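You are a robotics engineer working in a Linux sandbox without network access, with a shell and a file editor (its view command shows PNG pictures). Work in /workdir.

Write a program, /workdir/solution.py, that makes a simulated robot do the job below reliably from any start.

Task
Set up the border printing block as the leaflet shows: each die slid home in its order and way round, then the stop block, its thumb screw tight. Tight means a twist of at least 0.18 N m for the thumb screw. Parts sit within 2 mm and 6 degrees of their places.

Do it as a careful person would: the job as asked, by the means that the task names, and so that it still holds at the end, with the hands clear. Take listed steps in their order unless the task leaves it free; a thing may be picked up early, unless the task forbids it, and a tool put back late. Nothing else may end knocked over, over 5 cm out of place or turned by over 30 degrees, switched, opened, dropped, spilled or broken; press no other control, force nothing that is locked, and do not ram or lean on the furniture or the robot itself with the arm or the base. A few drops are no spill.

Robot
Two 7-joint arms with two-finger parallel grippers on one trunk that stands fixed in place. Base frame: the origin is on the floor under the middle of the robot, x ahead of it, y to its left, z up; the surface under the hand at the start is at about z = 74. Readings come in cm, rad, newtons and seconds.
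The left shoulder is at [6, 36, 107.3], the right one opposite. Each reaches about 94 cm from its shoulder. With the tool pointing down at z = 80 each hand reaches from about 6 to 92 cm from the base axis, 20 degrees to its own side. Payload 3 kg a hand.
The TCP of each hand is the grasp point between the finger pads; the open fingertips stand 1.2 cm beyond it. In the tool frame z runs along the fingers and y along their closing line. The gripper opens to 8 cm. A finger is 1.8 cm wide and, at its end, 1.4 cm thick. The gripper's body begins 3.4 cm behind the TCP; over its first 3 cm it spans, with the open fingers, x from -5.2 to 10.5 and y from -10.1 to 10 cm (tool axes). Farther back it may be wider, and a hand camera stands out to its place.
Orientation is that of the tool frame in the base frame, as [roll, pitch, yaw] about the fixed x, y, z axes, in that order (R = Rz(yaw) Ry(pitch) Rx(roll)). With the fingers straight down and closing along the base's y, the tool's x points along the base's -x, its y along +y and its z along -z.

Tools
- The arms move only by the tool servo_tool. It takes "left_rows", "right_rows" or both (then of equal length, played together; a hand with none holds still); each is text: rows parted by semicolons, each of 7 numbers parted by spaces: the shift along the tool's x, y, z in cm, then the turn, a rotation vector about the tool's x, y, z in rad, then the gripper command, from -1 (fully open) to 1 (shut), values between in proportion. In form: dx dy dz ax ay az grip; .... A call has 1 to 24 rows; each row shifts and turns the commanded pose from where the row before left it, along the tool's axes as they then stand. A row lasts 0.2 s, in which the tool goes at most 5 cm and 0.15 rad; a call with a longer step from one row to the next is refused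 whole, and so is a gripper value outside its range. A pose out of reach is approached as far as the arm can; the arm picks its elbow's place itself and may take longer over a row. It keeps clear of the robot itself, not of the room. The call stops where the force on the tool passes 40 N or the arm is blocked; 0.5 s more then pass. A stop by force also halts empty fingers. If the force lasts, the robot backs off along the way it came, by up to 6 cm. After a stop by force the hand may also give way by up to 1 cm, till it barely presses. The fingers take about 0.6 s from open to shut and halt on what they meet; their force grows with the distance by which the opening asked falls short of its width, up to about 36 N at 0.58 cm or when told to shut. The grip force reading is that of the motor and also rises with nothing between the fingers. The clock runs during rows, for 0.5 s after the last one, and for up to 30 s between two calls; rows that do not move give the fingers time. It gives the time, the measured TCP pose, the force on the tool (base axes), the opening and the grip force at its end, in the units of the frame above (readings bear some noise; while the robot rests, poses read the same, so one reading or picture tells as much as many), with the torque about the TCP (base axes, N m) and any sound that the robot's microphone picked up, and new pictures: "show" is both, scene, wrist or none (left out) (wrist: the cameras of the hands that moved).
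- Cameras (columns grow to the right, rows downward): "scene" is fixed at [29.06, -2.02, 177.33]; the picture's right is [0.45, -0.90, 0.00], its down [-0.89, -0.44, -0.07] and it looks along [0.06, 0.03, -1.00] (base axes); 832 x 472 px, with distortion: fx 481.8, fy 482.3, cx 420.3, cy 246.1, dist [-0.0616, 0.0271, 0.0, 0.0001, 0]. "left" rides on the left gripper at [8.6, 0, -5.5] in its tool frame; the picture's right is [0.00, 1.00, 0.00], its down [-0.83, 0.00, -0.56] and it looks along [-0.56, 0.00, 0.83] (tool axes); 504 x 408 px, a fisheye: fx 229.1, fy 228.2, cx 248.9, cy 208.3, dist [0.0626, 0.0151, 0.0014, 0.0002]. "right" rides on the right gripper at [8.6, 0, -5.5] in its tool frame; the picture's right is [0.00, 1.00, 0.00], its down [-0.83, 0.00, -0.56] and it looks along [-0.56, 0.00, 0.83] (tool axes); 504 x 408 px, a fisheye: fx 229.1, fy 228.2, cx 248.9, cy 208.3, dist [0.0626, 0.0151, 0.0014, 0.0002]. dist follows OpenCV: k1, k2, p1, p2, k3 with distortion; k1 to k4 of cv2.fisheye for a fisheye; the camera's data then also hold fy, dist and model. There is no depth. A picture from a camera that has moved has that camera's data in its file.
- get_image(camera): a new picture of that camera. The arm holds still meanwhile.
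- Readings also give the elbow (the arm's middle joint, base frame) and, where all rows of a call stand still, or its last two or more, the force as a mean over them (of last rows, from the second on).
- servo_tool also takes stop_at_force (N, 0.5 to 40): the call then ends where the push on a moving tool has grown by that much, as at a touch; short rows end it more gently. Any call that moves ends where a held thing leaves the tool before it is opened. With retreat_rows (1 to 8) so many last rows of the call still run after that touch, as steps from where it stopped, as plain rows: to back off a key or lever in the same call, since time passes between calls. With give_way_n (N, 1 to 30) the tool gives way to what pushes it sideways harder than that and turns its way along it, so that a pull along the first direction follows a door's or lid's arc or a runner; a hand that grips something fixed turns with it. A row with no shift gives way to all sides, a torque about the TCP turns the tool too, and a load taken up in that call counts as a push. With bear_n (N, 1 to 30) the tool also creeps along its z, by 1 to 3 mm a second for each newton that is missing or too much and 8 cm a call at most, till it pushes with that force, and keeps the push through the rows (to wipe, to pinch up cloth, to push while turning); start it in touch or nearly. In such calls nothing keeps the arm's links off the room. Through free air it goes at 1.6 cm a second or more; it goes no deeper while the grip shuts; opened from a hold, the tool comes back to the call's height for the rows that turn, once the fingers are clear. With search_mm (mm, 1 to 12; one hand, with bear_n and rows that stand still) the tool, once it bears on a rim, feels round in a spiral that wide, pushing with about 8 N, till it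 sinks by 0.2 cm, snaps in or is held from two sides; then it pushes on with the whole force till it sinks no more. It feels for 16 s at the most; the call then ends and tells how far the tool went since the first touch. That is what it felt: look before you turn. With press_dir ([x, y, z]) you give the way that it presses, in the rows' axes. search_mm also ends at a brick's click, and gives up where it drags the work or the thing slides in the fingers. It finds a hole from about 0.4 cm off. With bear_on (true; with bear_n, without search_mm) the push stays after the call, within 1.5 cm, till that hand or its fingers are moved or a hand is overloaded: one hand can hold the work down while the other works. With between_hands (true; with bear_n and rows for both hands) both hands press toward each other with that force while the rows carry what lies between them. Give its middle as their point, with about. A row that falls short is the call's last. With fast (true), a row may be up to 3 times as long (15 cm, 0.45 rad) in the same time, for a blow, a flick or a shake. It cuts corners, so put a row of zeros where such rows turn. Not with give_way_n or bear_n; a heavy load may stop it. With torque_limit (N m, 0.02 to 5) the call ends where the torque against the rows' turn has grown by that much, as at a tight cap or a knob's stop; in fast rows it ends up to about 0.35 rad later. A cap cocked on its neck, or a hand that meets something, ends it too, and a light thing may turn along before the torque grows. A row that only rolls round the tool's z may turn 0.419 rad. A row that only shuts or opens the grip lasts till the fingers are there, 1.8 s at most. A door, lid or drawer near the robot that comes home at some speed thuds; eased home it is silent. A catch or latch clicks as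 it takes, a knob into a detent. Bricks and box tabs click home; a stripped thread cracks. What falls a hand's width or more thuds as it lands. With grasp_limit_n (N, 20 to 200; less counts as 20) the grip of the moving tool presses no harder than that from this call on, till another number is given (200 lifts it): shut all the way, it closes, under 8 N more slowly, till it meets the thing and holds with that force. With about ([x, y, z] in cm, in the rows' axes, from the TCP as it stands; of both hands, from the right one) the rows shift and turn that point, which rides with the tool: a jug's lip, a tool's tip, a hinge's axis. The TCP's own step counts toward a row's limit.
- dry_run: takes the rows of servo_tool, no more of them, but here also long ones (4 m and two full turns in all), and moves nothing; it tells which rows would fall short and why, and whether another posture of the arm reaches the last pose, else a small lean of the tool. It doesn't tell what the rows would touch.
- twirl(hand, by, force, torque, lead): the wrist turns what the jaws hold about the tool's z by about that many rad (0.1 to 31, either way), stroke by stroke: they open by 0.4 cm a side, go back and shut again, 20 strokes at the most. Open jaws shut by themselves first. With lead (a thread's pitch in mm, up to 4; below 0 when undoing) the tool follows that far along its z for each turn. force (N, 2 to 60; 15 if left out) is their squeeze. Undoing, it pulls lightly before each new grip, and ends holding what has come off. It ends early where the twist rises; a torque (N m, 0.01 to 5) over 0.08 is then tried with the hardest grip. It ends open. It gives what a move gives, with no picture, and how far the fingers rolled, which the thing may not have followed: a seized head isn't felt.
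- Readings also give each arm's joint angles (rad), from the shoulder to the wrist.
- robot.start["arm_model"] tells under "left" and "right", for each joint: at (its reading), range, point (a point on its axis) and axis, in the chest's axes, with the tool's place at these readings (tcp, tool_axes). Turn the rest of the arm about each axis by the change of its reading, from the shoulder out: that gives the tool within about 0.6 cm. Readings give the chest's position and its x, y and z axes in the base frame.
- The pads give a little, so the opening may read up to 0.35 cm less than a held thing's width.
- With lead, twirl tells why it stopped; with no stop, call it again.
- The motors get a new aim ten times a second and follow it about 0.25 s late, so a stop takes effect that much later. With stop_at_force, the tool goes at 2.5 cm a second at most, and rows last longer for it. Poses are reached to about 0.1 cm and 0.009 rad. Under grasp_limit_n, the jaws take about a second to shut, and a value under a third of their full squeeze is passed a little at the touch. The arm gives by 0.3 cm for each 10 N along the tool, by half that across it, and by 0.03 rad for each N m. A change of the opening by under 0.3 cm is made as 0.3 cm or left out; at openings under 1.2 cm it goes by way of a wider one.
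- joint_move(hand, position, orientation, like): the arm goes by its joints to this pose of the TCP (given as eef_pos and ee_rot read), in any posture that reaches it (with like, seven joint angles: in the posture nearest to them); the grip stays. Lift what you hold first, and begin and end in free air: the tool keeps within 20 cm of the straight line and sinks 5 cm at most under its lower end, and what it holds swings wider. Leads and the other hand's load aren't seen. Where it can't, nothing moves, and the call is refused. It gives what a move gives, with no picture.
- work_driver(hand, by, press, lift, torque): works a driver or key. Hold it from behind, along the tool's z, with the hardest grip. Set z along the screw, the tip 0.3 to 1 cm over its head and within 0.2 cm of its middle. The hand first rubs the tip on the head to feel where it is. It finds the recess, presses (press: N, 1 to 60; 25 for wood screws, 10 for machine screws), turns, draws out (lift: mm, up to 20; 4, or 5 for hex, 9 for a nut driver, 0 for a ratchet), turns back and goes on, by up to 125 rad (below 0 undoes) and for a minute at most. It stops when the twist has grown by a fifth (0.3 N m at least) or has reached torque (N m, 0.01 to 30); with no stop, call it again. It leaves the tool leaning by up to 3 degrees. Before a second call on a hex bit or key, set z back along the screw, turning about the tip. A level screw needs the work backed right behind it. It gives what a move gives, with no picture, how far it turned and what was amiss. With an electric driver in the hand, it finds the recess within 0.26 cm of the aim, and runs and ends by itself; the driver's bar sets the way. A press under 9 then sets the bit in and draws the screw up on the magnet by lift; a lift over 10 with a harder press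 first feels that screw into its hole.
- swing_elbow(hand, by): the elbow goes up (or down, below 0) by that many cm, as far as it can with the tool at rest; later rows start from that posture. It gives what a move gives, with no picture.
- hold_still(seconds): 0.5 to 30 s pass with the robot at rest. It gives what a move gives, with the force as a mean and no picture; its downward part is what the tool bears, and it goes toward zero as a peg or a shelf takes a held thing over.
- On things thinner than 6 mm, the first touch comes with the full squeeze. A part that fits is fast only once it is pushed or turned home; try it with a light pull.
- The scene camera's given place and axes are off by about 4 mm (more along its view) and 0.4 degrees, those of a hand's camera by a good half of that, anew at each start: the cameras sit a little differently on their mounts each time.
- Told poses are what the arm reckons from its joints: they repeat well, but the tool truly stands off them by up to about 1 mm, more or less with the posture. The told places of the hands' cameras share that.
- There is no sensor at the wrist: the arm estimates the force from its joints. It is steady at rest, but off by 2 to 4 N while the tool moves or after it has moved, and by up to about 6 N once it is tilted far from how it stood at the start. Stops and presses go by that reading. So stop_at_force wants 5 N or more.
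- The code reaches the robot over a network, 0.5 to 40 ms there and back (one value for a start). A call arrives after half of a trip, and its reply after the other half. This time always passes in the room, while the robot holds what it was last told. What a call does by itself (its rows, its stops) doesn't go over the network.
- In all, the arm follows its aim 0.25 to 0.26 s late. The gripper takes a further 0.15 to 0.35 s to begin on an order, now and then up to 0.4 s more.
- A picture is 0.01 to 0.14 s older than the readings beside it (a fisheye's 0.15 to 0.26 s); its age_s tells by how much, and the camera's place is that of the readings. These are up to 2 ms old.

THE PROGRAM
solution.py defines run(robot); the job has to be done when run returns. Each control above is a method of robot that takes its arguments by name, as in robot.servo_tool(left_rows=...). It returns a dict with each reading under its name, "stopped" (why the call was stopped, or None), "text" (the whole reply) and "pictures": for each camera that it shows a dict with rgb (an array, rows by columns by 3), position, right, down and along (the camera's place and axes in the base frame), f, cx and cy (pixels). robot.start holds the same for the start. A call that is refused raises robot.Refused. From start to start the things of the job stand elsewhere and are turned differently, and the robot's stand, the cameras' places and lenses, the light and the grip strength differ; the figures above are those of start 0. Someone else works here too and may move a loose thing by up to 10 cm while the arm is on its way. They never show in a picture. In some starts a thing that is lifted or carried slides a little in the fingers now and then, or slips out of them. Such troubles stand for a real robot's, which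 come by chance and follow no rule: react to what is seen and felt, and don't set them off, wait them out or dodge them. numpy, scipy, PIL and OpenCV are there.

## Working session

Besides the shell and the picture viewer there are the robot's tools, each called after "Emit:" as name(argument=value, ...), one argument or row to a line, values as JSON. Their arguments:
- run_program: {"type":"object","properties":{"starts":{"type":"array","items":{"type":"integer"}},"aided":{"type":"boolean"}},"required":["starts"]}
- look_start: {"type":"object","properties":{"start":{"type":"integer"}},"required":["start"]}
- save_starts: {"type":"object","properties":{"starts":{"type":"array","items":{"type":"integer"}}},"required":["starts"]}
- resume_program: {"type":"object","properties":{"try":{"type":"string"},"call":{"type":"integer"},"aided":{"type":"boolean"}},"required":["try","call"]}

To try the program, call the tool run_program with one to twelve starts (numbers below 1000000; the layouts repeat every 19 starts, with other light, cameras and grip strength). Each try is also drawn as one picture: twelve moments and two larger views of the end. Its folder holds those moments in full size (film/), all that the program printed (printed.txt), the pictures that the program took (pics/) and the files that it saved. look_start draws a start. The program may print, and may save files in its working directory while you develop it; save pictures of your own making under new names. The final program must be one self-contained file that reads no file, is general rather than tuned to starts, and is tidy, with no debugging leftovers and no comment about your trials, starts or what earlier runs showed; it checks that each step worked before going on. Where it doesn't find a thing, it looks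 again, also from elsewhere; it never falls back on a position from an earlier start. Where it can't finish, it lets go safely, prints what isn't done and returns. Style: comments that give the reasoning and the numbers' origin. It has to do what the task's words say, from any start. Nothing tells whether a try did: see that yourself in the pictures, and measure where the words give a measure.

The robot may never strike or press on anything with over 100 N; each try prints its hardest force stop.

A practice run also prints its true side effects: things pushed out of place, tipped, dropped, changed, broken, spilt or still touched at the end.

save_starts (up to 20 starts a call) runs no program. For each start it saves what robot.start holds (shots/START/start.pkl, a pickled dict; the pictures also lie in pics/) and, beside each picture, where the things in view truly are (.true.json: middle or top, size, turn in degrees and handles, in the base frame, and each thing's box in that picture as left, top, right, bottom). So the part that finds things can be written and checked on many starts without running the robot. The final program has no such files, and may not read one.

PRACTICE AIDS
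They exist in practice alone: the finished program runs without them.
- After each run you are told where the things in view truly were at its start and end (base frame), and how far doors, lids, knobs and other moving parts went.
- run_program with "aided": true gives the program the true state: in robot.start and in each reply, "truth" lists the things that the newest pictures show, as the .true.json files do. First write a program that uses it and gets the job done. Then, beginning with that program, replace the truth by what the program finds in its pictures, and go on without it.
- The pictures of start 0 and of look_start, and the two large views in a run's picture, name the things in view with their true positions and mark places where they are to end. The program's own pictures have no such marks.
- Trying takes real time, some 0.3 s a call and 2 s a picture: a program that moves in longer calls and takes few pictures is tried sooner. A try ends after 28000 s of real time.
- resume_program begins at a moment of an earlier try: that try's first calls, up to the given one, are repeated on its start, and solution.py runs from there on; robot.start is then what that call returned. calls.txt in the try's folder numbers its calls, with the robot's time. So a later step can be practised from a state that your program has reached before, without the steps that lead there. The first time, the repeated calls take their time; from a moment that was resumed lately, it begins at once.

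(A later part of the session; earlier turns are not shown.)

View /tmp/o.png

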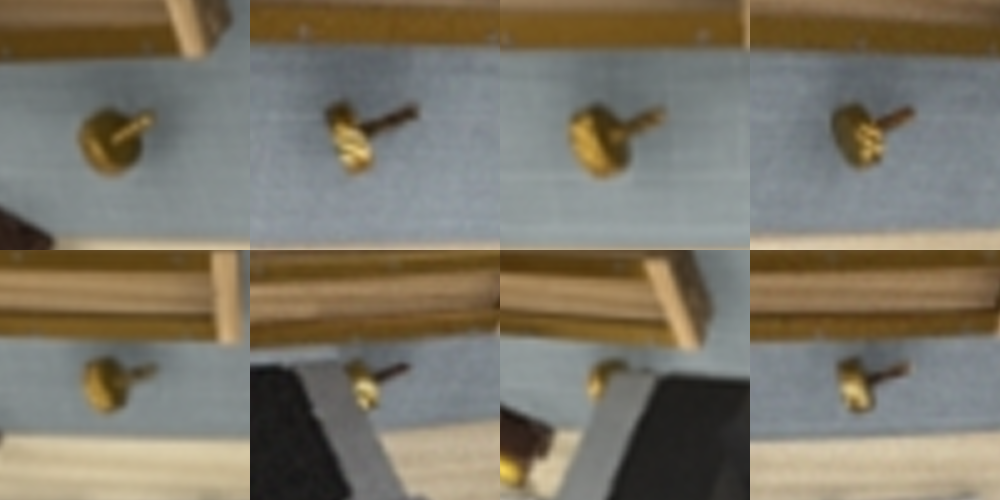

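```bash
cd /workdir; ls; ls dev; wc -l dev/p*.py; cat dev/p2_vision.py
```

```text
dev
pics
runs
shots
solution.py
start0
b0.pkl
b1.pkl
base.py
big.pkl
build.sh
col.pkl
col.py
data.py
ed.py
ex1.py
ex2.py
ex3.py
ex4.py
fit0.py
geo.py
lab.py
meas1.py
meas2.py
mont.py
motif.py
motif2.py
off.py
p0_head.py
p1_shapes.py
p2_vision.py
p3_motion.py
p4_job.py
parts.pkl
t1.py
t10.py
t2.py
t3.py
t4.py
t5.py
t6.py
t7.py
t8.py
t9.py
tail.py
tops.pkl
v1.py
v2.py
    9 dev/p0_head.py
  300 dev/p1_shapes.py
  560 dev/p2_vision.py
  254 dev/p3_motion.py
  778 dev/p4_job.py
 1901 total


# --------------------------------------------------------------------------------------------------
# Pictures
# --------------------------------------------------------------------------------------------------

TABLE_Z = 74.0                          # from the task
MAT_Z = TABLE_Z + MAT_THICKNESS

# A colour is taken as (lightness, red - green, yellow - blue) of its logarithm, with the grey mat as
# zero, which takes out exposure and cast. Mean and spread of each material, measured on pictures.
TO_COLOUR = np.float32([[1 / 3, 1 / 3, 1 / 3], [1, -1, 0], [0.5, 0.5, -1]])
COLOURS = np.float32([
    [[-0.45, 0.90, 0.56], [0.40, 0.20, 0.15]],      # lotus
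    [[-0.15, -0.38, -0.55], [0.35, 0.14, 0.18]],    # fish
    [[-0.22, 0.53, 0.74], [0.35, 0.09, 0.18]],      # elephant
    [[-0.30, -0.42, 0.23], [0.35, 0.18, 0.10]],     # leaf
    [[-0.22, 0.23, 1.05], [0.40, 0.07, 0.32]],      # sun
    [[-1.05, 0.32, 0.34], [0.40, 0.12, 0.16]],      # dark wood
    [[-0.12, 0.23, 0.43], [0.33, 0.04, 0.09]],      # light wood
    [[-0.35, 0.25, 0.88], [0.50, 0.08, 0.26]],      # brass
    [[0.35, 0.13, 0.55], [0.20, 0.06, 0.14]],       # glare on brass
    [[-1.00, 0.01, -0.01], [0.30, 0.04, 0.05]],     # black
    [[0.45, 0.04, 0.09], [0.25, 0.03, 0.05]],       # paper
    [[-0.08, 0.00, 0.00], [0.25, 0.035, 0.055]],    # mat
    [[0.22, 0.12, 0.25], [0.22, 0.03, 0.055]],      # table
    [[-0.60, 0.28, 0.49], [0.30, 0.035, 0.06]]])    # light wood in the hand's shade


class View:
    """One picture of a hand's camera, with what is needed to compare shapes with it."""

    def __init__(self, picture, hand, grippers, mounts, things):
        self.hand, self.mounts = hand, mounts
        self.grippers = grippers    # (shape, pose) of both hands
        self.things = things        # name: pose of all that is known, kept up to date by the caller
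        self.rgb = np.asarray(picture["rgb"], np.float32)
        u, _, vt = np.linalg.svd(np.array([picture[k] for k in ("right", "down", "along")], float).T)
        self.told = Pose(picture["position"], u @ vt)
        self.focal = np.array([picture["f"], picture["fy"]])
        self.centre = np.array([picture["cx"], picture["cy"]])
        self.lens = np.r_[np.asarray(picture["dist"], float)[::-1], 1]
        self._covered = {}

    def forget(self):
        """Drops what was worked out before the mat or the camera's seat was known."""
        self._covered = {}
        for name in ("rays", "usable", "colour", "evidence"):
            self.__dict__.pop(name, None)

    @property
    def camera(self):
        return self.told.nudged(self.mounts[self.hand])

    def pixels(self, q):
        """Pixels of points given in the camera's frame, by OpenCV's fisheye model."""
        r = np.hypot(q[..., 0], q[..., 1]) + 1e-6
        theta = np.arctan2(r, q[..., 2])
        return q[..., :2] * (theta * np.polyval(self.lens, theta * theta) / r)[..., None] * self.focal + self.centre

    def rays(self):
        """Direction (base axes) of every second pixel."""
        h, w = self.rgb.shape[:2]
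        xy = (np.stack(np.meshgrid(np.arange(0, w, 2), np.arange(0, h, 2)), -1) + 0.5 - self.centre) / self.focal
        r, grid = np.linalg.norm(xy, axis=-1) + 1e-9, np.linspace(0, 1.6, 200)
        theta = np.interp(r, grid * np.polyval(self.lens, grid * grid), grid)
        return np.dstack([xy * (np.sin(theta) / r)[..., None], np.cos(theta)]) @ self.camera.R.T

    def enlarged(self, small):
        return cv2.resize(np.float32(small), self.rgb.shape[1::-1], interpolation=cv2.INTER_LINEAR)

    def in_lens(self):
        """The fisheye's picture ends 268 pixels from its middle."""
        inside = np.zeros(self.rgb.shape[:2], np.uint8)
        cv2.circle(inside, tuple(int(c) for c in self.centre), 266, 1, -1)
        return cv2.erode(inside, np.ones((5, 5)), borderValue=0) > 0

    def covered_by(self, shape, pose):
        """The pixels in which a shape appears."""
        if self._covered.get(shape, (None,))[0] is not pose:
            eye, rays = pose.inv()(self.camera.p), self.rays @ pose.R
            axis = unit(shape.middle - eye)
            cone = (unit(shape.edge - eye) @ axis).min()
            near = rays @ axis > (cone - 0.01 if cone > 0.1 else -1)
            near[near] = shape.hides(eye + 300 * rays[near], eye)
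            self._covered[shape] = pose, self.enlarged(near) > 0.2
        return self._covered[shape][1]

    def others(self, shape):
        return [(SHAPES[n], pose) for n, pose in self.things.items() if n != "mat" and SHAPES[n] is not shape]

    def telling(self, shape):
        """The pixels whose colour says something about this shape: not those of known look-alikes."""
        mask = self.usable
        for other, pose in self.others(shape):
            if other.material != LIGHT_WOOD or shape.material == LIGHT_WOOD:
                mask = mask & ~self.covered_by(other, pose)
            elif other is SHAPES["holder"] and shape.material == BRASS:
                mask = mask & ~self.covered_by(LIPS, pose)
        return mask

    def usable(self):
        return self.in_lens & ~np.any([self.covered_by(*gripper) for gripper in self.grippers], 0)

    def colour(self):
        """The colours with the light taken out; mat and table serve as grey cards, place by place."""
        raw = np.log(cv2.GaussianBlur(self.rgb, (0, 0), 0.6) + 4) @ TO_COLOUR.T
        small = raw[::2, ::2]
        ground = self.camera.p + self.rays * ((MAT_Z - self.camera.p[2]) / np.minimum(self.rays[..., 2:], -0.01))
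        known = self.usable[::2, ::2]
        if "mat" not in self.things:       # until the mat is found, the bluer pixels are taken for it
            known = known & (np.linalg.norm(ground[..., :2] - (52, 0), axis=-1) < 45)
            on_mat = small[..., 2] < np.percentile(small[known, 2], [12, 88]).mean()
        else:
            out = (np.abs(self.things["mat"].inv()(ground)[..., :2]) - (MAT_LENGTH / 2, MAT_WIDTH / 2)).max(-1)
            on_mat = out < 0
            known = known & ((out < -1) | ((out > 1.5) & (out < 4.5)))
        light = small - np.where(on_mat[..., None], np.float32(0), np.float32([0.29, 0.115, 0.24]))
        typical = np.median(light[known if known.sum() > 50 else self.usable[::2, ::2]], 0)
        light -= typical
        plain = np.float32(known & (np.abs(light) < (0.6, 0.06, 0.12)).all(-1))
        local = cv2.GaussianBlur(light * plain[..., None], (0, 0), 12)
        local /= cv2.GaussianBlur(plain, (0, 0), 12)[..., None] + 0.03
        return raw - typical - self.enlarged(local)

    def evidence(self):
        """For each material and pixel: 1 if it surely is that material, -1 if surely not, 0 if unseen."""
        z = (self.colour[None] - COLOURS[:, None, None, 0]) / COLOURS[:, None, None, 1]
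        # Heavy tails (Student's t), since glare, shade and blur throw single pixels far off.
        likely = -5.5 * np.log1p((z * z).sum(-1) / 8) - np.log(COLOURS[:, 1].prod(1))[:, None, None]

        def odds(own, alike=()):
            rivals = [j for j in range(SHADE) if j not in own and j not in alike]
            return np.tanh((likely[list(own)].max(0) - likely[rivals].max(0)) / 2)

        # Sheen and shade blur the materials within a family, so such a mix-up counts as half right.
        motifs, wood, brass = range(len(DIES)), (LIGHT_WOOD, SHADE), (BRASS, GLARE)
        of_die, of_warm = odds([*motifs, DARK_WOOD], brass), odds([*wood, *brass], motifs)
        out = [(odds([k], brass) + of_die) / 2 for k in (*motifs, DARK_WOOD)]
        out += [(odds(own, motifs) + of_warm) / 2 for own in (wood, brass, brass)]
        out += [odds([k]) for k in (BLACK, PAPER, MAT, TABLE)]
        out[BRASS][np.median(self.rgb, -1) > 245] = 0       # glare that the camera clips has no colour left
        return np.array(out) * self.usable

    def colours_at(self, points):
        uv = np.float32(self.pixels(self.camera.inv()(points)))
        return cv2.remap(self.colour, uv[None, :, 0], uv[None, :, 1], cv2.INTER_LINEAR)[0]

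    def sample(self, uv):
        uv = np.float32(uv)
        return cv2.remap(self.rgb, uv[..., 0], uv[..., 1], cv2.INTER_CUBIC)

    def edges(self, shape, pose):
        """The shape's edge points that this picture shows, and their directions (base frame)."""
        camera = self.camera
        eye = pose.inv()(camera.p)
        a, b = (((eye - shape.edge) * side).sum(1) > 0 for side in (shape.side1, shape.side2))
        i = np.flatnonzero(np.where(shape.smooth, a != b, a | b))
        i = i[~shape.hides(shape.edge[i], eye)]
        points = pose(shape.edge[i])
        ok = self.shows(points, shape)
        return points[ok], shape.tangent[i[ok]] @ pose.R.T

    def shows(self, points, own):
        """Which of these points of the shape own lie in the picture with nothing else in front."""
        camera = self.camera
        u, v = self.pixels(camera.inv()(points)).round().astype(int).T
        ok = self.in_lens[v.clip(0, self.rgb.shape[0] - 1), u.clip(0, self.rgb.shape[1] - 1)]
        for shape, pose in self.grippers + self.others(own):
            back = pose.inv()
            ok &= ~shape.hides(back(points), back(camera.p))
        return ok

    def find_edges(self, uv, normal, reach):
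        """Looks across each predicted edge for the colour step: its offset (pixels) and its height."""
        steps = np.arange(-reach - 1, reach + 1.01, 0.5)
        across = uv[:, None] + steps[:, None] * normal[:, None]
        along = normal[:, None, ::-1] * (-1, 1)
        profile = sum(self.sample(across + s * along) for s in (-1, 0, 1)) / 3
        g = np.linalg.norm(profile[:, 2:] - profile[:, :-2], axis=2)
        peak = (g[:, 1:-1] >= g[:, 2:]) & (g[:, 1:-1] > g[:, :-2])
        merit = np.where(peak, g[:, 1:-1] * np.exp(-(steps[2:-2] / reach) ** 2), 0)
        j, rows = merit.argmax(1) + 1, np.arange(len(uv))
        a, b, c = g[rows, j - 1], g[rows, j], g[rows, j + 1]
        offset = steps[j + 1] + 0.5 * np.clip(0.5 * (a - c) / (a - 2 * b + c - 1e-9), -0.5, 0.5)
        return offset, np.where(merit.max(1) > 0, b, 0)

    def edge_errors(self, shape, pose, reach):
        """For each visible edge point: the point, pixels per cm across the edge, offset and trust."""
        points, tangents = self.edges(shape, pose)
        if len(points) < 8:
            return np.zeros((0, 3)), np.zeros((0, 3)), np.zeros(0), np.zeros(0)
        back = self.camera.inv()
        uv = self.pixels(back(points))
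        J = np.stack([self.pixels(back(points + 0.01 * e)) - uv for e in np.eye(3)], -1) / 0.01
        normal = unit(np.einsum("nij,nj->ni", J, tangents))[:, ::-1] * (-1, 1)
        offset, height = self.find_edges(uv, normal, reach)
        trust = (height > 3) * (height / (height + 12)) ** 2 / (1 + (offset / (0.35 * reach)) ** 2)
        return points, np.einsum("ni,nij->nj", normal, J), offset, trust


def colour_match(views, shape, places, turns, samples=None):
    """Lays the shape over the pictures in many poses at once.

    Gives for each pose the pixels that bear it out less those that speak against it, and all its pixels.
    """
    face, normal, area, paint = (a[:samples] for a in (shape.face, shape.normal, shape.area, shape.paint))
    net, total = np.zeros((2, len(places)))
    for view in views:
        camera, (h, w) = view.camera, view.usable.shape
        usable = view.telling(shape)
        for i in range(0, len(places), 2000):
            part = slice(i, i + 2000)
            M = np.float32(turns[part].transpose(0, 2, 1) @ camera.R)
            q = np.float32(face) @ M + np.float32(camera.inv()(places[part]))[:, None]
            facing = -(np.float32(normal) @ M * q).sum(-1).clip(None, 0)
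            uv = view.pixels(q) + 0.5
            u, v = uv[..., 0].clip(0, w - 1).astype(int), uv[..., 1].clip(0, h - 1).astype(int)
            size = area * facing / (q * q).sum(-1) ** 1.5 * usable[v, u]
            if len(places) == 1:        # for many poses it would take too long to ask what stands in front
                size *= view.shows(Pose(places[0], turns[0])(face), shape)
            net[part] += (size * view.evidence[paint, v, u]).sum(1)
            total[part] += size.sum(1)
    return net, total


def align(views, shape, pose, spread, rounds=5, axes=np.eye(3)):
    """Improves a rough pose by colours alone: tries poses around it and closes in on the best.

    spread: how far it may be off along and about the given axes (cm, rad).
    """
    def poses(x):
        turns = Rotation.from_rotvec(x[:, 3:] @ axes.T).as_matrix() @ pose.R
        return pose(shape.middle) + x[:, :3] @ axes.T - turns @ shape.middle, turns

    rng = np.random.default_rng(1)
    mean, spread = np.zeros(6), np.array(spread, float)
    for _ in range(rounds):
        x = mean + spread * rng.normal(size=(160, 6))
        x[0] = mean
        net, _ = colour_match(views, shape, *poses(x), 400)
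        if np.ptp(net) == 0:
            break
        best = x[np.argsort(-net)[:14]]
        mean, spread = best.mean(0), 0.7 * best.std(0) + 0.3 * spread
    return Pose(*(a[0] for a in poses(mean[None])))


# How far a pose may be off along and about the base's axes (cm, rad).
FREE = (1, 1, 1, 0.3, 0.3, 0.3)
FLAT = (1, 1, 0.02, 0.002, 0.002, 0.3)
LEANING = (1, 1, 0.05, 0.3, 0.3, 0.3)


def fit_edges(views, shape, start, sigmas, axes=np.eye(3), calibrate=False):
    """Improves a pose by least squares on the edges, with a reach that shrinks from 5 pixels.

    sigmas: how far start may be off along and about the given axes. Each picture may be off by a little
    too, as the arm's told poses are. With calibrate, the camera's seat on the hand is found as well (the
    task gives about 2.5 mm and 0.25 degrees for it).
    """
    def pose():
        return Pose(start.p + axes @ x[0, :3], Rotation.from_rotvec(axes @ x[0, 3:]).as_matrix() @ start.R)

    hand, mounts = views[0].hand, views[0].mounts
    sigma = np.concatenate([sigmas, [0.25] * 3 + [0.004] * 3] + [[0.04] * 3 + [0.001] * 3] * len(views))
    x = np.zeros((2 + len(views), 6))       # the shape, the camera's seat, and each picture
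    x[1] = mounts[hand]
    for reach in (5, 4, 3, 2, 2, 1.5):
        H, b = np.diag(sigma ** -2), -x.ravel() * sigma ** -2
        for i, view in enumerate(views):
            told = view.told
            view.told = told.nudged(x[2 + i])
            camera = view.camera
            points, G, offset, trust = view.edge_errors(shape, pose(), reach)
            view.told = told
            A = np.zeros((len(points), len(x), 6))
            A[:, 0] = np.c_[G @ axes, np.cross(points - pose().p, G) @ axes]
            A[:, 2 + i] = -np.c_[G @ camera.R, np.cross(points - camera.p, G) @ camera.R]
            A[:, 1] = A[:, 2 + i] * calibrate
            A, weight = A.reshape(len(points), x.size), trust / 0.6 ** 2        # edges to 0.6 pixels
            H += A.T @ (A * weight[:, None])
            b += A.T @ (weight * offset)
        x += np.linalg.solve(H, b).reshape(x.shape)
        if calibrate:
            mounts[hand] = x[1].copy()
    return pose()


def edge_match(views, shape, pose):
    """The share of the shape's visible edges that the pictures show where they should be."""
    trust = np.concatenate([view.edge_errors(shape, pose, 2.5)[3] for view in views])
    return trust.sum() / (len(trust) + 10)


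def colour_share(views, shape, pose):
    """How well the colours bear out a pose, -1 to 1; 0.4 where look-alikes cover it all."""
    net, total = colour_match(views, shape, pose.p[None], pose.R[None])
    return (net[0] + 0.4 * 5e-4) / (total[0] + 5e-4)


# --------------------------------------------------------------------------------------------------
# Finding things
# --------------------------------------------------------------------------------------------------

def ground_height(mat, points):
    on_mat = (np.abs(mat.inv()(points)[..., :2]) < (MAT_LENGTH / 2, MAT_WIDTH / 2)).all(-1)
    return np.where(on_mat, MAT_Z, TABLE_Z)


def standing(shape, place, R):
    """The pose in which the shape, turned by R, stands with its middle over this point of the ground."""
    return Pose(place - [*(R @ shape.middle)[:2], (shape.edge @ R[2]).min()], R)


def scan(views, shape, places, turns, samples):
    """Colour match, -1 to 1, of the shape standing at each place in each orientation."""
    offsets = np.array([standing(shape, np.zeros(3), R).p for R in turns])
    origins, R = (places[:, None] + offsets).reshape(-1, 3), np.tile(turns, (len(places), 1, 1))
    net, total = colour_match(views, shape, origins, R, samples)
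    doubt = 0.15 * total.max() + 1e-9       # a place that is hardly seen earns no credit
    return ((net - 0.5 * doubt) / (total + doubt)).reshape(len(places), len(turns))


def grid(x0, x1, y0, y1, step, z):
    x, y = np.meshgrid(np.arange(x0, x1, step), np.arange(y0, y1, step), indexing="ij")
    return np.dstack([x, y, np.full_like(x, z, dtype=float)])


def peaks(score, count, apart):
    """Flat indices of the highest local maxima of a score over a grid."""
    i = np.flatnonzero((score == ndimage.maximum_filter(score, apart)) & (score > -0.45))
    return i[np.argsort(-score.ravel()[i])][:count]


def find_upright(views, name, area, z, yaws, step):
    """Finds a large thing that stands flat at height z within area (x0, x1, y0, y1)."""
    shape = SHAPES[name]
    places = grid(*area, step, z)
    turns = np.array([turn(EZ, yaw) for yaw in yaws])
    score = scan(views, shape, places.reshape(-1, 3), turns, 150)
    found = []
    for i in peaks(score.max(1).reshape(places.shape[:2]), 2, 5):
        for R in turns[np.argsort(-score[i])[:3]]:
            pose = standing(shape, places.reshape(-1, 3)[i], R)
            pose = align(views, shape, pose, (step, step, 0, 0, 0, 0.1), 7)
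            found.append((colour_match(views, shape, pose.p[None], pose.R[None])[0][0], pose))
    if not found:
        return None
    return fit_edges(views, shape, best_of(found)[1], FLAT)


def postures(name):
    """The ways a loose part can lie, as turns from upright; the usual one comes first."""
    if name == "screw":     # on the rim of its head, on its head, on its tip, or on both rim and tip
        return [turn(EY, 90), turn(EY, 180), np.eye(3), turn(EY, 65)]
    if name == "stop":
        return [np.eye(3), turn(EX, 90), turn(EY, 90), turn(EX, -90), turn(EY, -90), turn(EX, 180)]
    # On a long side a die rests on the rim of its foot, which tips it by 13 degrees.
    return [np.eye(3), turn(EY, 90), turn(EY, -90), turn(EX, 103), turn(EX, -103), turn(EY, 180)]


TOP_GRID = grid(-1.45, 1.5, -1.25, 1.3, 0.1, DIE_HEIGHT + 0.07).reshape(-1, 3)
MOTIF_MASKS = {name: in_motif(name, TOP_GRID[:, :2]) for name in DIES}


def motif_correlation(name, colours, seen=slice(None)):
    """Correlation, in shape and hue, of colours sampled on TOP_GRID with the motif on dark wood."""
    weights = (0.5, 1, 1)       # lightness varies most with the light
    expected = MOTIF_MASKS[name][seen, None] * (COLOURS[DIES.index(name), 0] - COLOURS[DARK_WOOD, 0])
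    a, b = ((c - c.mean(0)) * weights for c in (colours[seen], expected))
    return (a * b).sum() / np.sqrt(((a * a).sum() + 0.005 * len(a)) * (b * b).sum() + 1e-9)


def motif_match(views, name, pose):
    """How clearly a die's top shows this motif this way round; nearer pictures count for more."""
    points, total, weight = pose(TOP_GRID), 0, 1e-9
    for view in views:
        to_eye = view.camera.p - points.mean(0)
        seen = view.shows(points, SHAPES[name])
        if seen.mean() > 0.5 and angle(to_eye, pose.R[:, 2]) < 75:
            w = seen.mean() * (to_eye @ pose.R[:, 2]) / np.linalg.norm(to_eye) ** 3
            total, weight = total + w * motif_correlation(name, view.colours_at(points), seen), weight + w
    return total / weight


def merit(views, name, pose):
    """How well a pose explains the pictures, by colours, edges and, for a die, the motif."""
    value = 0.6 * colour_share(views, SHAPES[name], pose) + edge_match(views, SHAPES[name], pose)
    return value + (0.5 * motif_match(views, name, pose) if name in DIES else 0)


def best_of(fits):
    return max(fits, key=lambda fit: fit[0])


def levelled(name, pose, mat, eye=None):
    """The part laid on the mat or the table in the posture nearest to this pose.

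    One picture tells little of the distance, so with an eye the part stays on that line of sight.
    """
    shape, middle = SHAPES[name], pose(SHAPES[name].middle)
    if name == "screw":     # any roll is the same
        pose = pose @ Pose(R=turn(EZ, heading(pose.R[2]) + 180))
    R = toward(pose.R @ max((way[2] for way in postures(name)), key=lambda up: up @ pose.R[2]), EZ) @ pose.R
    for _ in range(2):
        points = standing(shape, middle, R)(shape.edge)
        ground = np.median(ground_height(mat, points[points[:, 2] < points[:, 2].min() + 0.1]))
        level = standing(shape, np.r_[middle[:2], ground], R)
        if eye is not None:
            middle = at_height(eye, middle, level(shape.middle)[2])
    return standing(shape, np.r_[middle[:2], ground], R)


def at_height(eye, point, z):
    """Where the line of sight through a point has the height z."""
    return eye + (point - eye) * (eye[2] - z) / max(eye[2] - point[2], 1)


def gaps(name, pose, things):
    """How far a part in this pose is above the ground, and how far from the nearest other thing."""
    points = pose(SHAPES[name].edge)
    others = [SHAPES[n].distance(other.inv()(points)).min() for n, other in things.items() if n not in (name, "mat")]
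    return (points[:, 2] - ground_height(things["mat"], points)).min(), min(others, default=np.inf)


def top_height(things, points):
    """Height of the highest known thing under each point: what a part that fell there would rest on."""
    top = ground_height(things["mat"], points)
    for name, pose in things.items():
        if name not in ("mat", "leaflet"):
            near = np.linalg.norm(points[..., :2] - pose.p[:2], axis=-1) < SHAPES[name].high[0] + 2
            for z in np.arange(MAT_Z + 0.1, MAT_Z + 6, 0.2):
                probe = pose.inv()(points[near] * (1, 1, 0) + z * EZ)
                top[near] = np.maximum(top[near], (z + 0.1) * (SHAPES[name].distance(probe) < 0))
    return top


def find_part(views, name, area, things, any_posture=False):
    """Searches an area for a loose part, among the other things. Gives candidates as (merit, pose)."""
    shape = SHAPES[name]
    ways = postures(name) if any_posture else postures(name)[:1 + (name == "screw")]
    places = grid(*area, 0.7, 0)
    places[..., 2] = top_height(things, places)
    rough = np.array([turn(EZ, yaw) @ ways[0] for yaw in (0, 90)])
    score = scan(views, shape, places.reshape(-1, 3), rough, 100).max(1).reshape(places.shape[:2])
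    turns = np.array([turn(EZ, yaw) @ way for way in ways for yaw in range(0, 360, 15)])
    starts = []
    for place in places.reshape(-1, 3)[peaks(score, 7, 7)]:
        around = place + grid(-0.5, 0.6, -0.5, 0.6, 0.5, 0).reshape(-1, 3)
        net = scan(views, shape, around, turns, 300).reshape(len(around), len(ways), -1)
        for w, way in enumerate(net.transpose(1, 0, 2)):
            i, j = np.unravel_index(way.argmax(), way.shape)
            starts.append((way[i, j], standing(shape, around[i], turns[w * way.shape[1] + j])))
    starts.sort(key=lambda s: -s[0])
    found = []
    for share, pose in starts[:6 if any_posture else 3]:
        if share > starts[0][0] - 0.3:
            found.append(refine(views, name, pose, things))
    return found


def twins(name, pose):
    """Poses that look much alike: a die turned on its foot, the stop block or the screw end for end."""
    if name == "screw":
        head = Pose(SHAPES[name].middle)
        return [pose, pose @ head @ Pose(R=turn(EX, 180)) @ head.inv()]
    if name == "stop" and pose.R[2, 2] < -0.5:      # its hole goes right through: it has no wrong side
        pose = pose @ Pose(R=turn(EX, 180))
    return [pose @ Pose(R=turn(EZ, yaw)) for yaw in range(0, 360, 180 if name == "stop" else 90)]


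def refine(views, name, pose, things):
    """From a rough pose of a loose part to the best fit near it. Gives (merit, pose).

    A part at rest touches what bears it. On even ground with nothing to lean on it lies in one of its
    postures, so there another reading has to be far better to be believed.
    """
    shape, mat, eye = SHAPES[name], things["mat"], views[-1].camera.p

    def fitted(start, sigmas):
        fit = fit_edges(views, shape, start, sigmas)
        return merit(views, name, fit) - 0.4 * np.clip(abs(min(gaps(name, fit, things))) - 0.15, 0, 0.5), fit

    def grounded(fit):
        middle = fit(shape.middle)
        return fit.moved(at_height(eye, middle, middle[2] - min(gaps(name, fit, things))) - middle)

    rough = align(views, shape, pose, (0.4, 0.4, 0.3, 0.15, 0.15, 0.15))
    free = best_of(fitted(start, FREE) for start in [pose] + twins(name, rough))
    level = align(views, shape, levelled(name, free[1], mat, eye), (0.3, 0.3, 0, 0, 0, 0.1), 4)
    level = best_of(fitted(levelled(name, start, mat, eye), FLAT) for start in [pose] + twins(name, level))
    free = best_of([free, fitted(level[1], FREE), fitted(grounded(free[1]), LEANING)])
    around = np.vstack([fit(1.2 * shape.edge - 0.2 * shape.middle) for _, fit in (level, free)])
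    in_the_open = np.ptp(ground_height(mat, around)) == 0 and gaps(name, free[1], things)[1] > 0.4
    return level if level[0] + (0.25 if in_the_open else 0.03) > free[0] else free


def fit_seated(views, name, starts):
    """The best fit of a part that is guided by the holder, from the starts whose colours suit best."""
    shape = SHAPES[name]
    sigmas = (0.06, 0.06, 0.3, 0.02, 0.02, 0.01) if name == "screw" else (0.3, 0.06, 0.03, 0.003, 0.003, 0.03)
    net, _ = colour_match(views, shape, np.array([s.p for s in starts]), np.array([s.R for s in starts]))
    fits = [fit_edges(views, shape, starts[i], sigmas, starts[i].R) for i in np.argsort(-net, kind="stable")[:5]]
    return best_of((merit(views, name, fit), fit) for fit in fits)


def believable(views, name, pose):
    """Whether the pictures bear out a pose. Right fits score over 0.55, and a motif in sight over 0.5."""
    if name in DIES and pose.R[2, 2] > 0.7:
        return merit(views, name, pose) > 0.65 and motif_match(views, name, pose) > 0.45
    return merit(views, name, pose) > 0.5


def fit_held(views, name, pose, tool):
    """A part between the fingers can only slide along the pads and swing about their closing line.

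    Gives (merit, pose). As a slide is rare, a fit far from the last pose has to be clearly better.
    """
    shape, closing, fits = SHAPES[name], tool.R[:, 1], []
    if name == "screw" and abs(closing @ pose.R[:, 2]) < 0.7:
        square = unit(closing @ pose.R * (1, 1, 0))
    else:
        square = max((*np.eye(3), *-np.eye(3)), key=lambda axis: closing @ pose.R @ axis)
    pose = Pose(pose.p - closing * ((pose.p - tool.p) @ closing), toward(pose.R @ square, closing) @ pose.R)
    play = 0.03 if name == "screw" else 0.006       # the pads lie flat on all but the round screw
    starts = [align(views, shape, pose, (s, 0.05, s, 0, s / 2, 0), axes=tool.R) for s in (0.25, 0.6)]
    for start in [pose] + starts:
        fit = fit_edges(views, shape, start, (1, 0.1, 1, play, 0.3, play), tool.R)
        fits.append((merit(views, name, fit) - 0.1 * min(np.linalg.norm(fit.p - pose.p), 1), fit))
    return best_of(fits)


def read_leaflet(view, leaflet):
    """Reads the drawing "from above": the dies from the closed end on, and which are upside down.

    The drawing shows the holder at 0.8 of its size, 10.2 cm right of the sheet's middle and 4.85 up it.
    """
    points = grid(-12.5, 7.5, -3, 3, 0.1, 0)
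    on_sheet = (leaflet @ Pose(R=SHEET))(0.8 * points + (10.2, 4.85, 0)).reshape(-1, 3)
    drawing = view.colours_at(on_sheet).reshape(points.shape) * np.float32([0.5, 1, 1])
    found = []
    for name in DIES:
        contrast = (COLOURS[DIES.index(name), 0] - COLOURS[DARK_WOOD, 0]) * (0.5, 1, 1)
        upright = np.float32(ndimage.gaussian_filter(1.0 * MOTIF_MASKS[name].reshape(30, 26), 0.7)[..., None] * contrast)
        up, down = (cv2.matchTemplate(drawing, np.ascontiguousarray(t), cv2.TM_CCOEFF_NORMED)
                    for t in (upright, upright[::-1, ::-1]))
        either = np.maximum(up, down)
        flipped = name != "sun" and bool(down.max() > up.max() + 0.02)      # the sun is the same both ways
        found.append((either.max(1).argmax() * 0.1, either.max(), name, flipped))
    found.sort()
    pitch = np.diff([f[0] for f in found])
    if min(f[1] for f in found) > 0.4 and np.abs(pitch - DIE_LENGTH).max() < 0.6:
        return [(name, flipped) for _, _, name, flipped in found]
    return None
```

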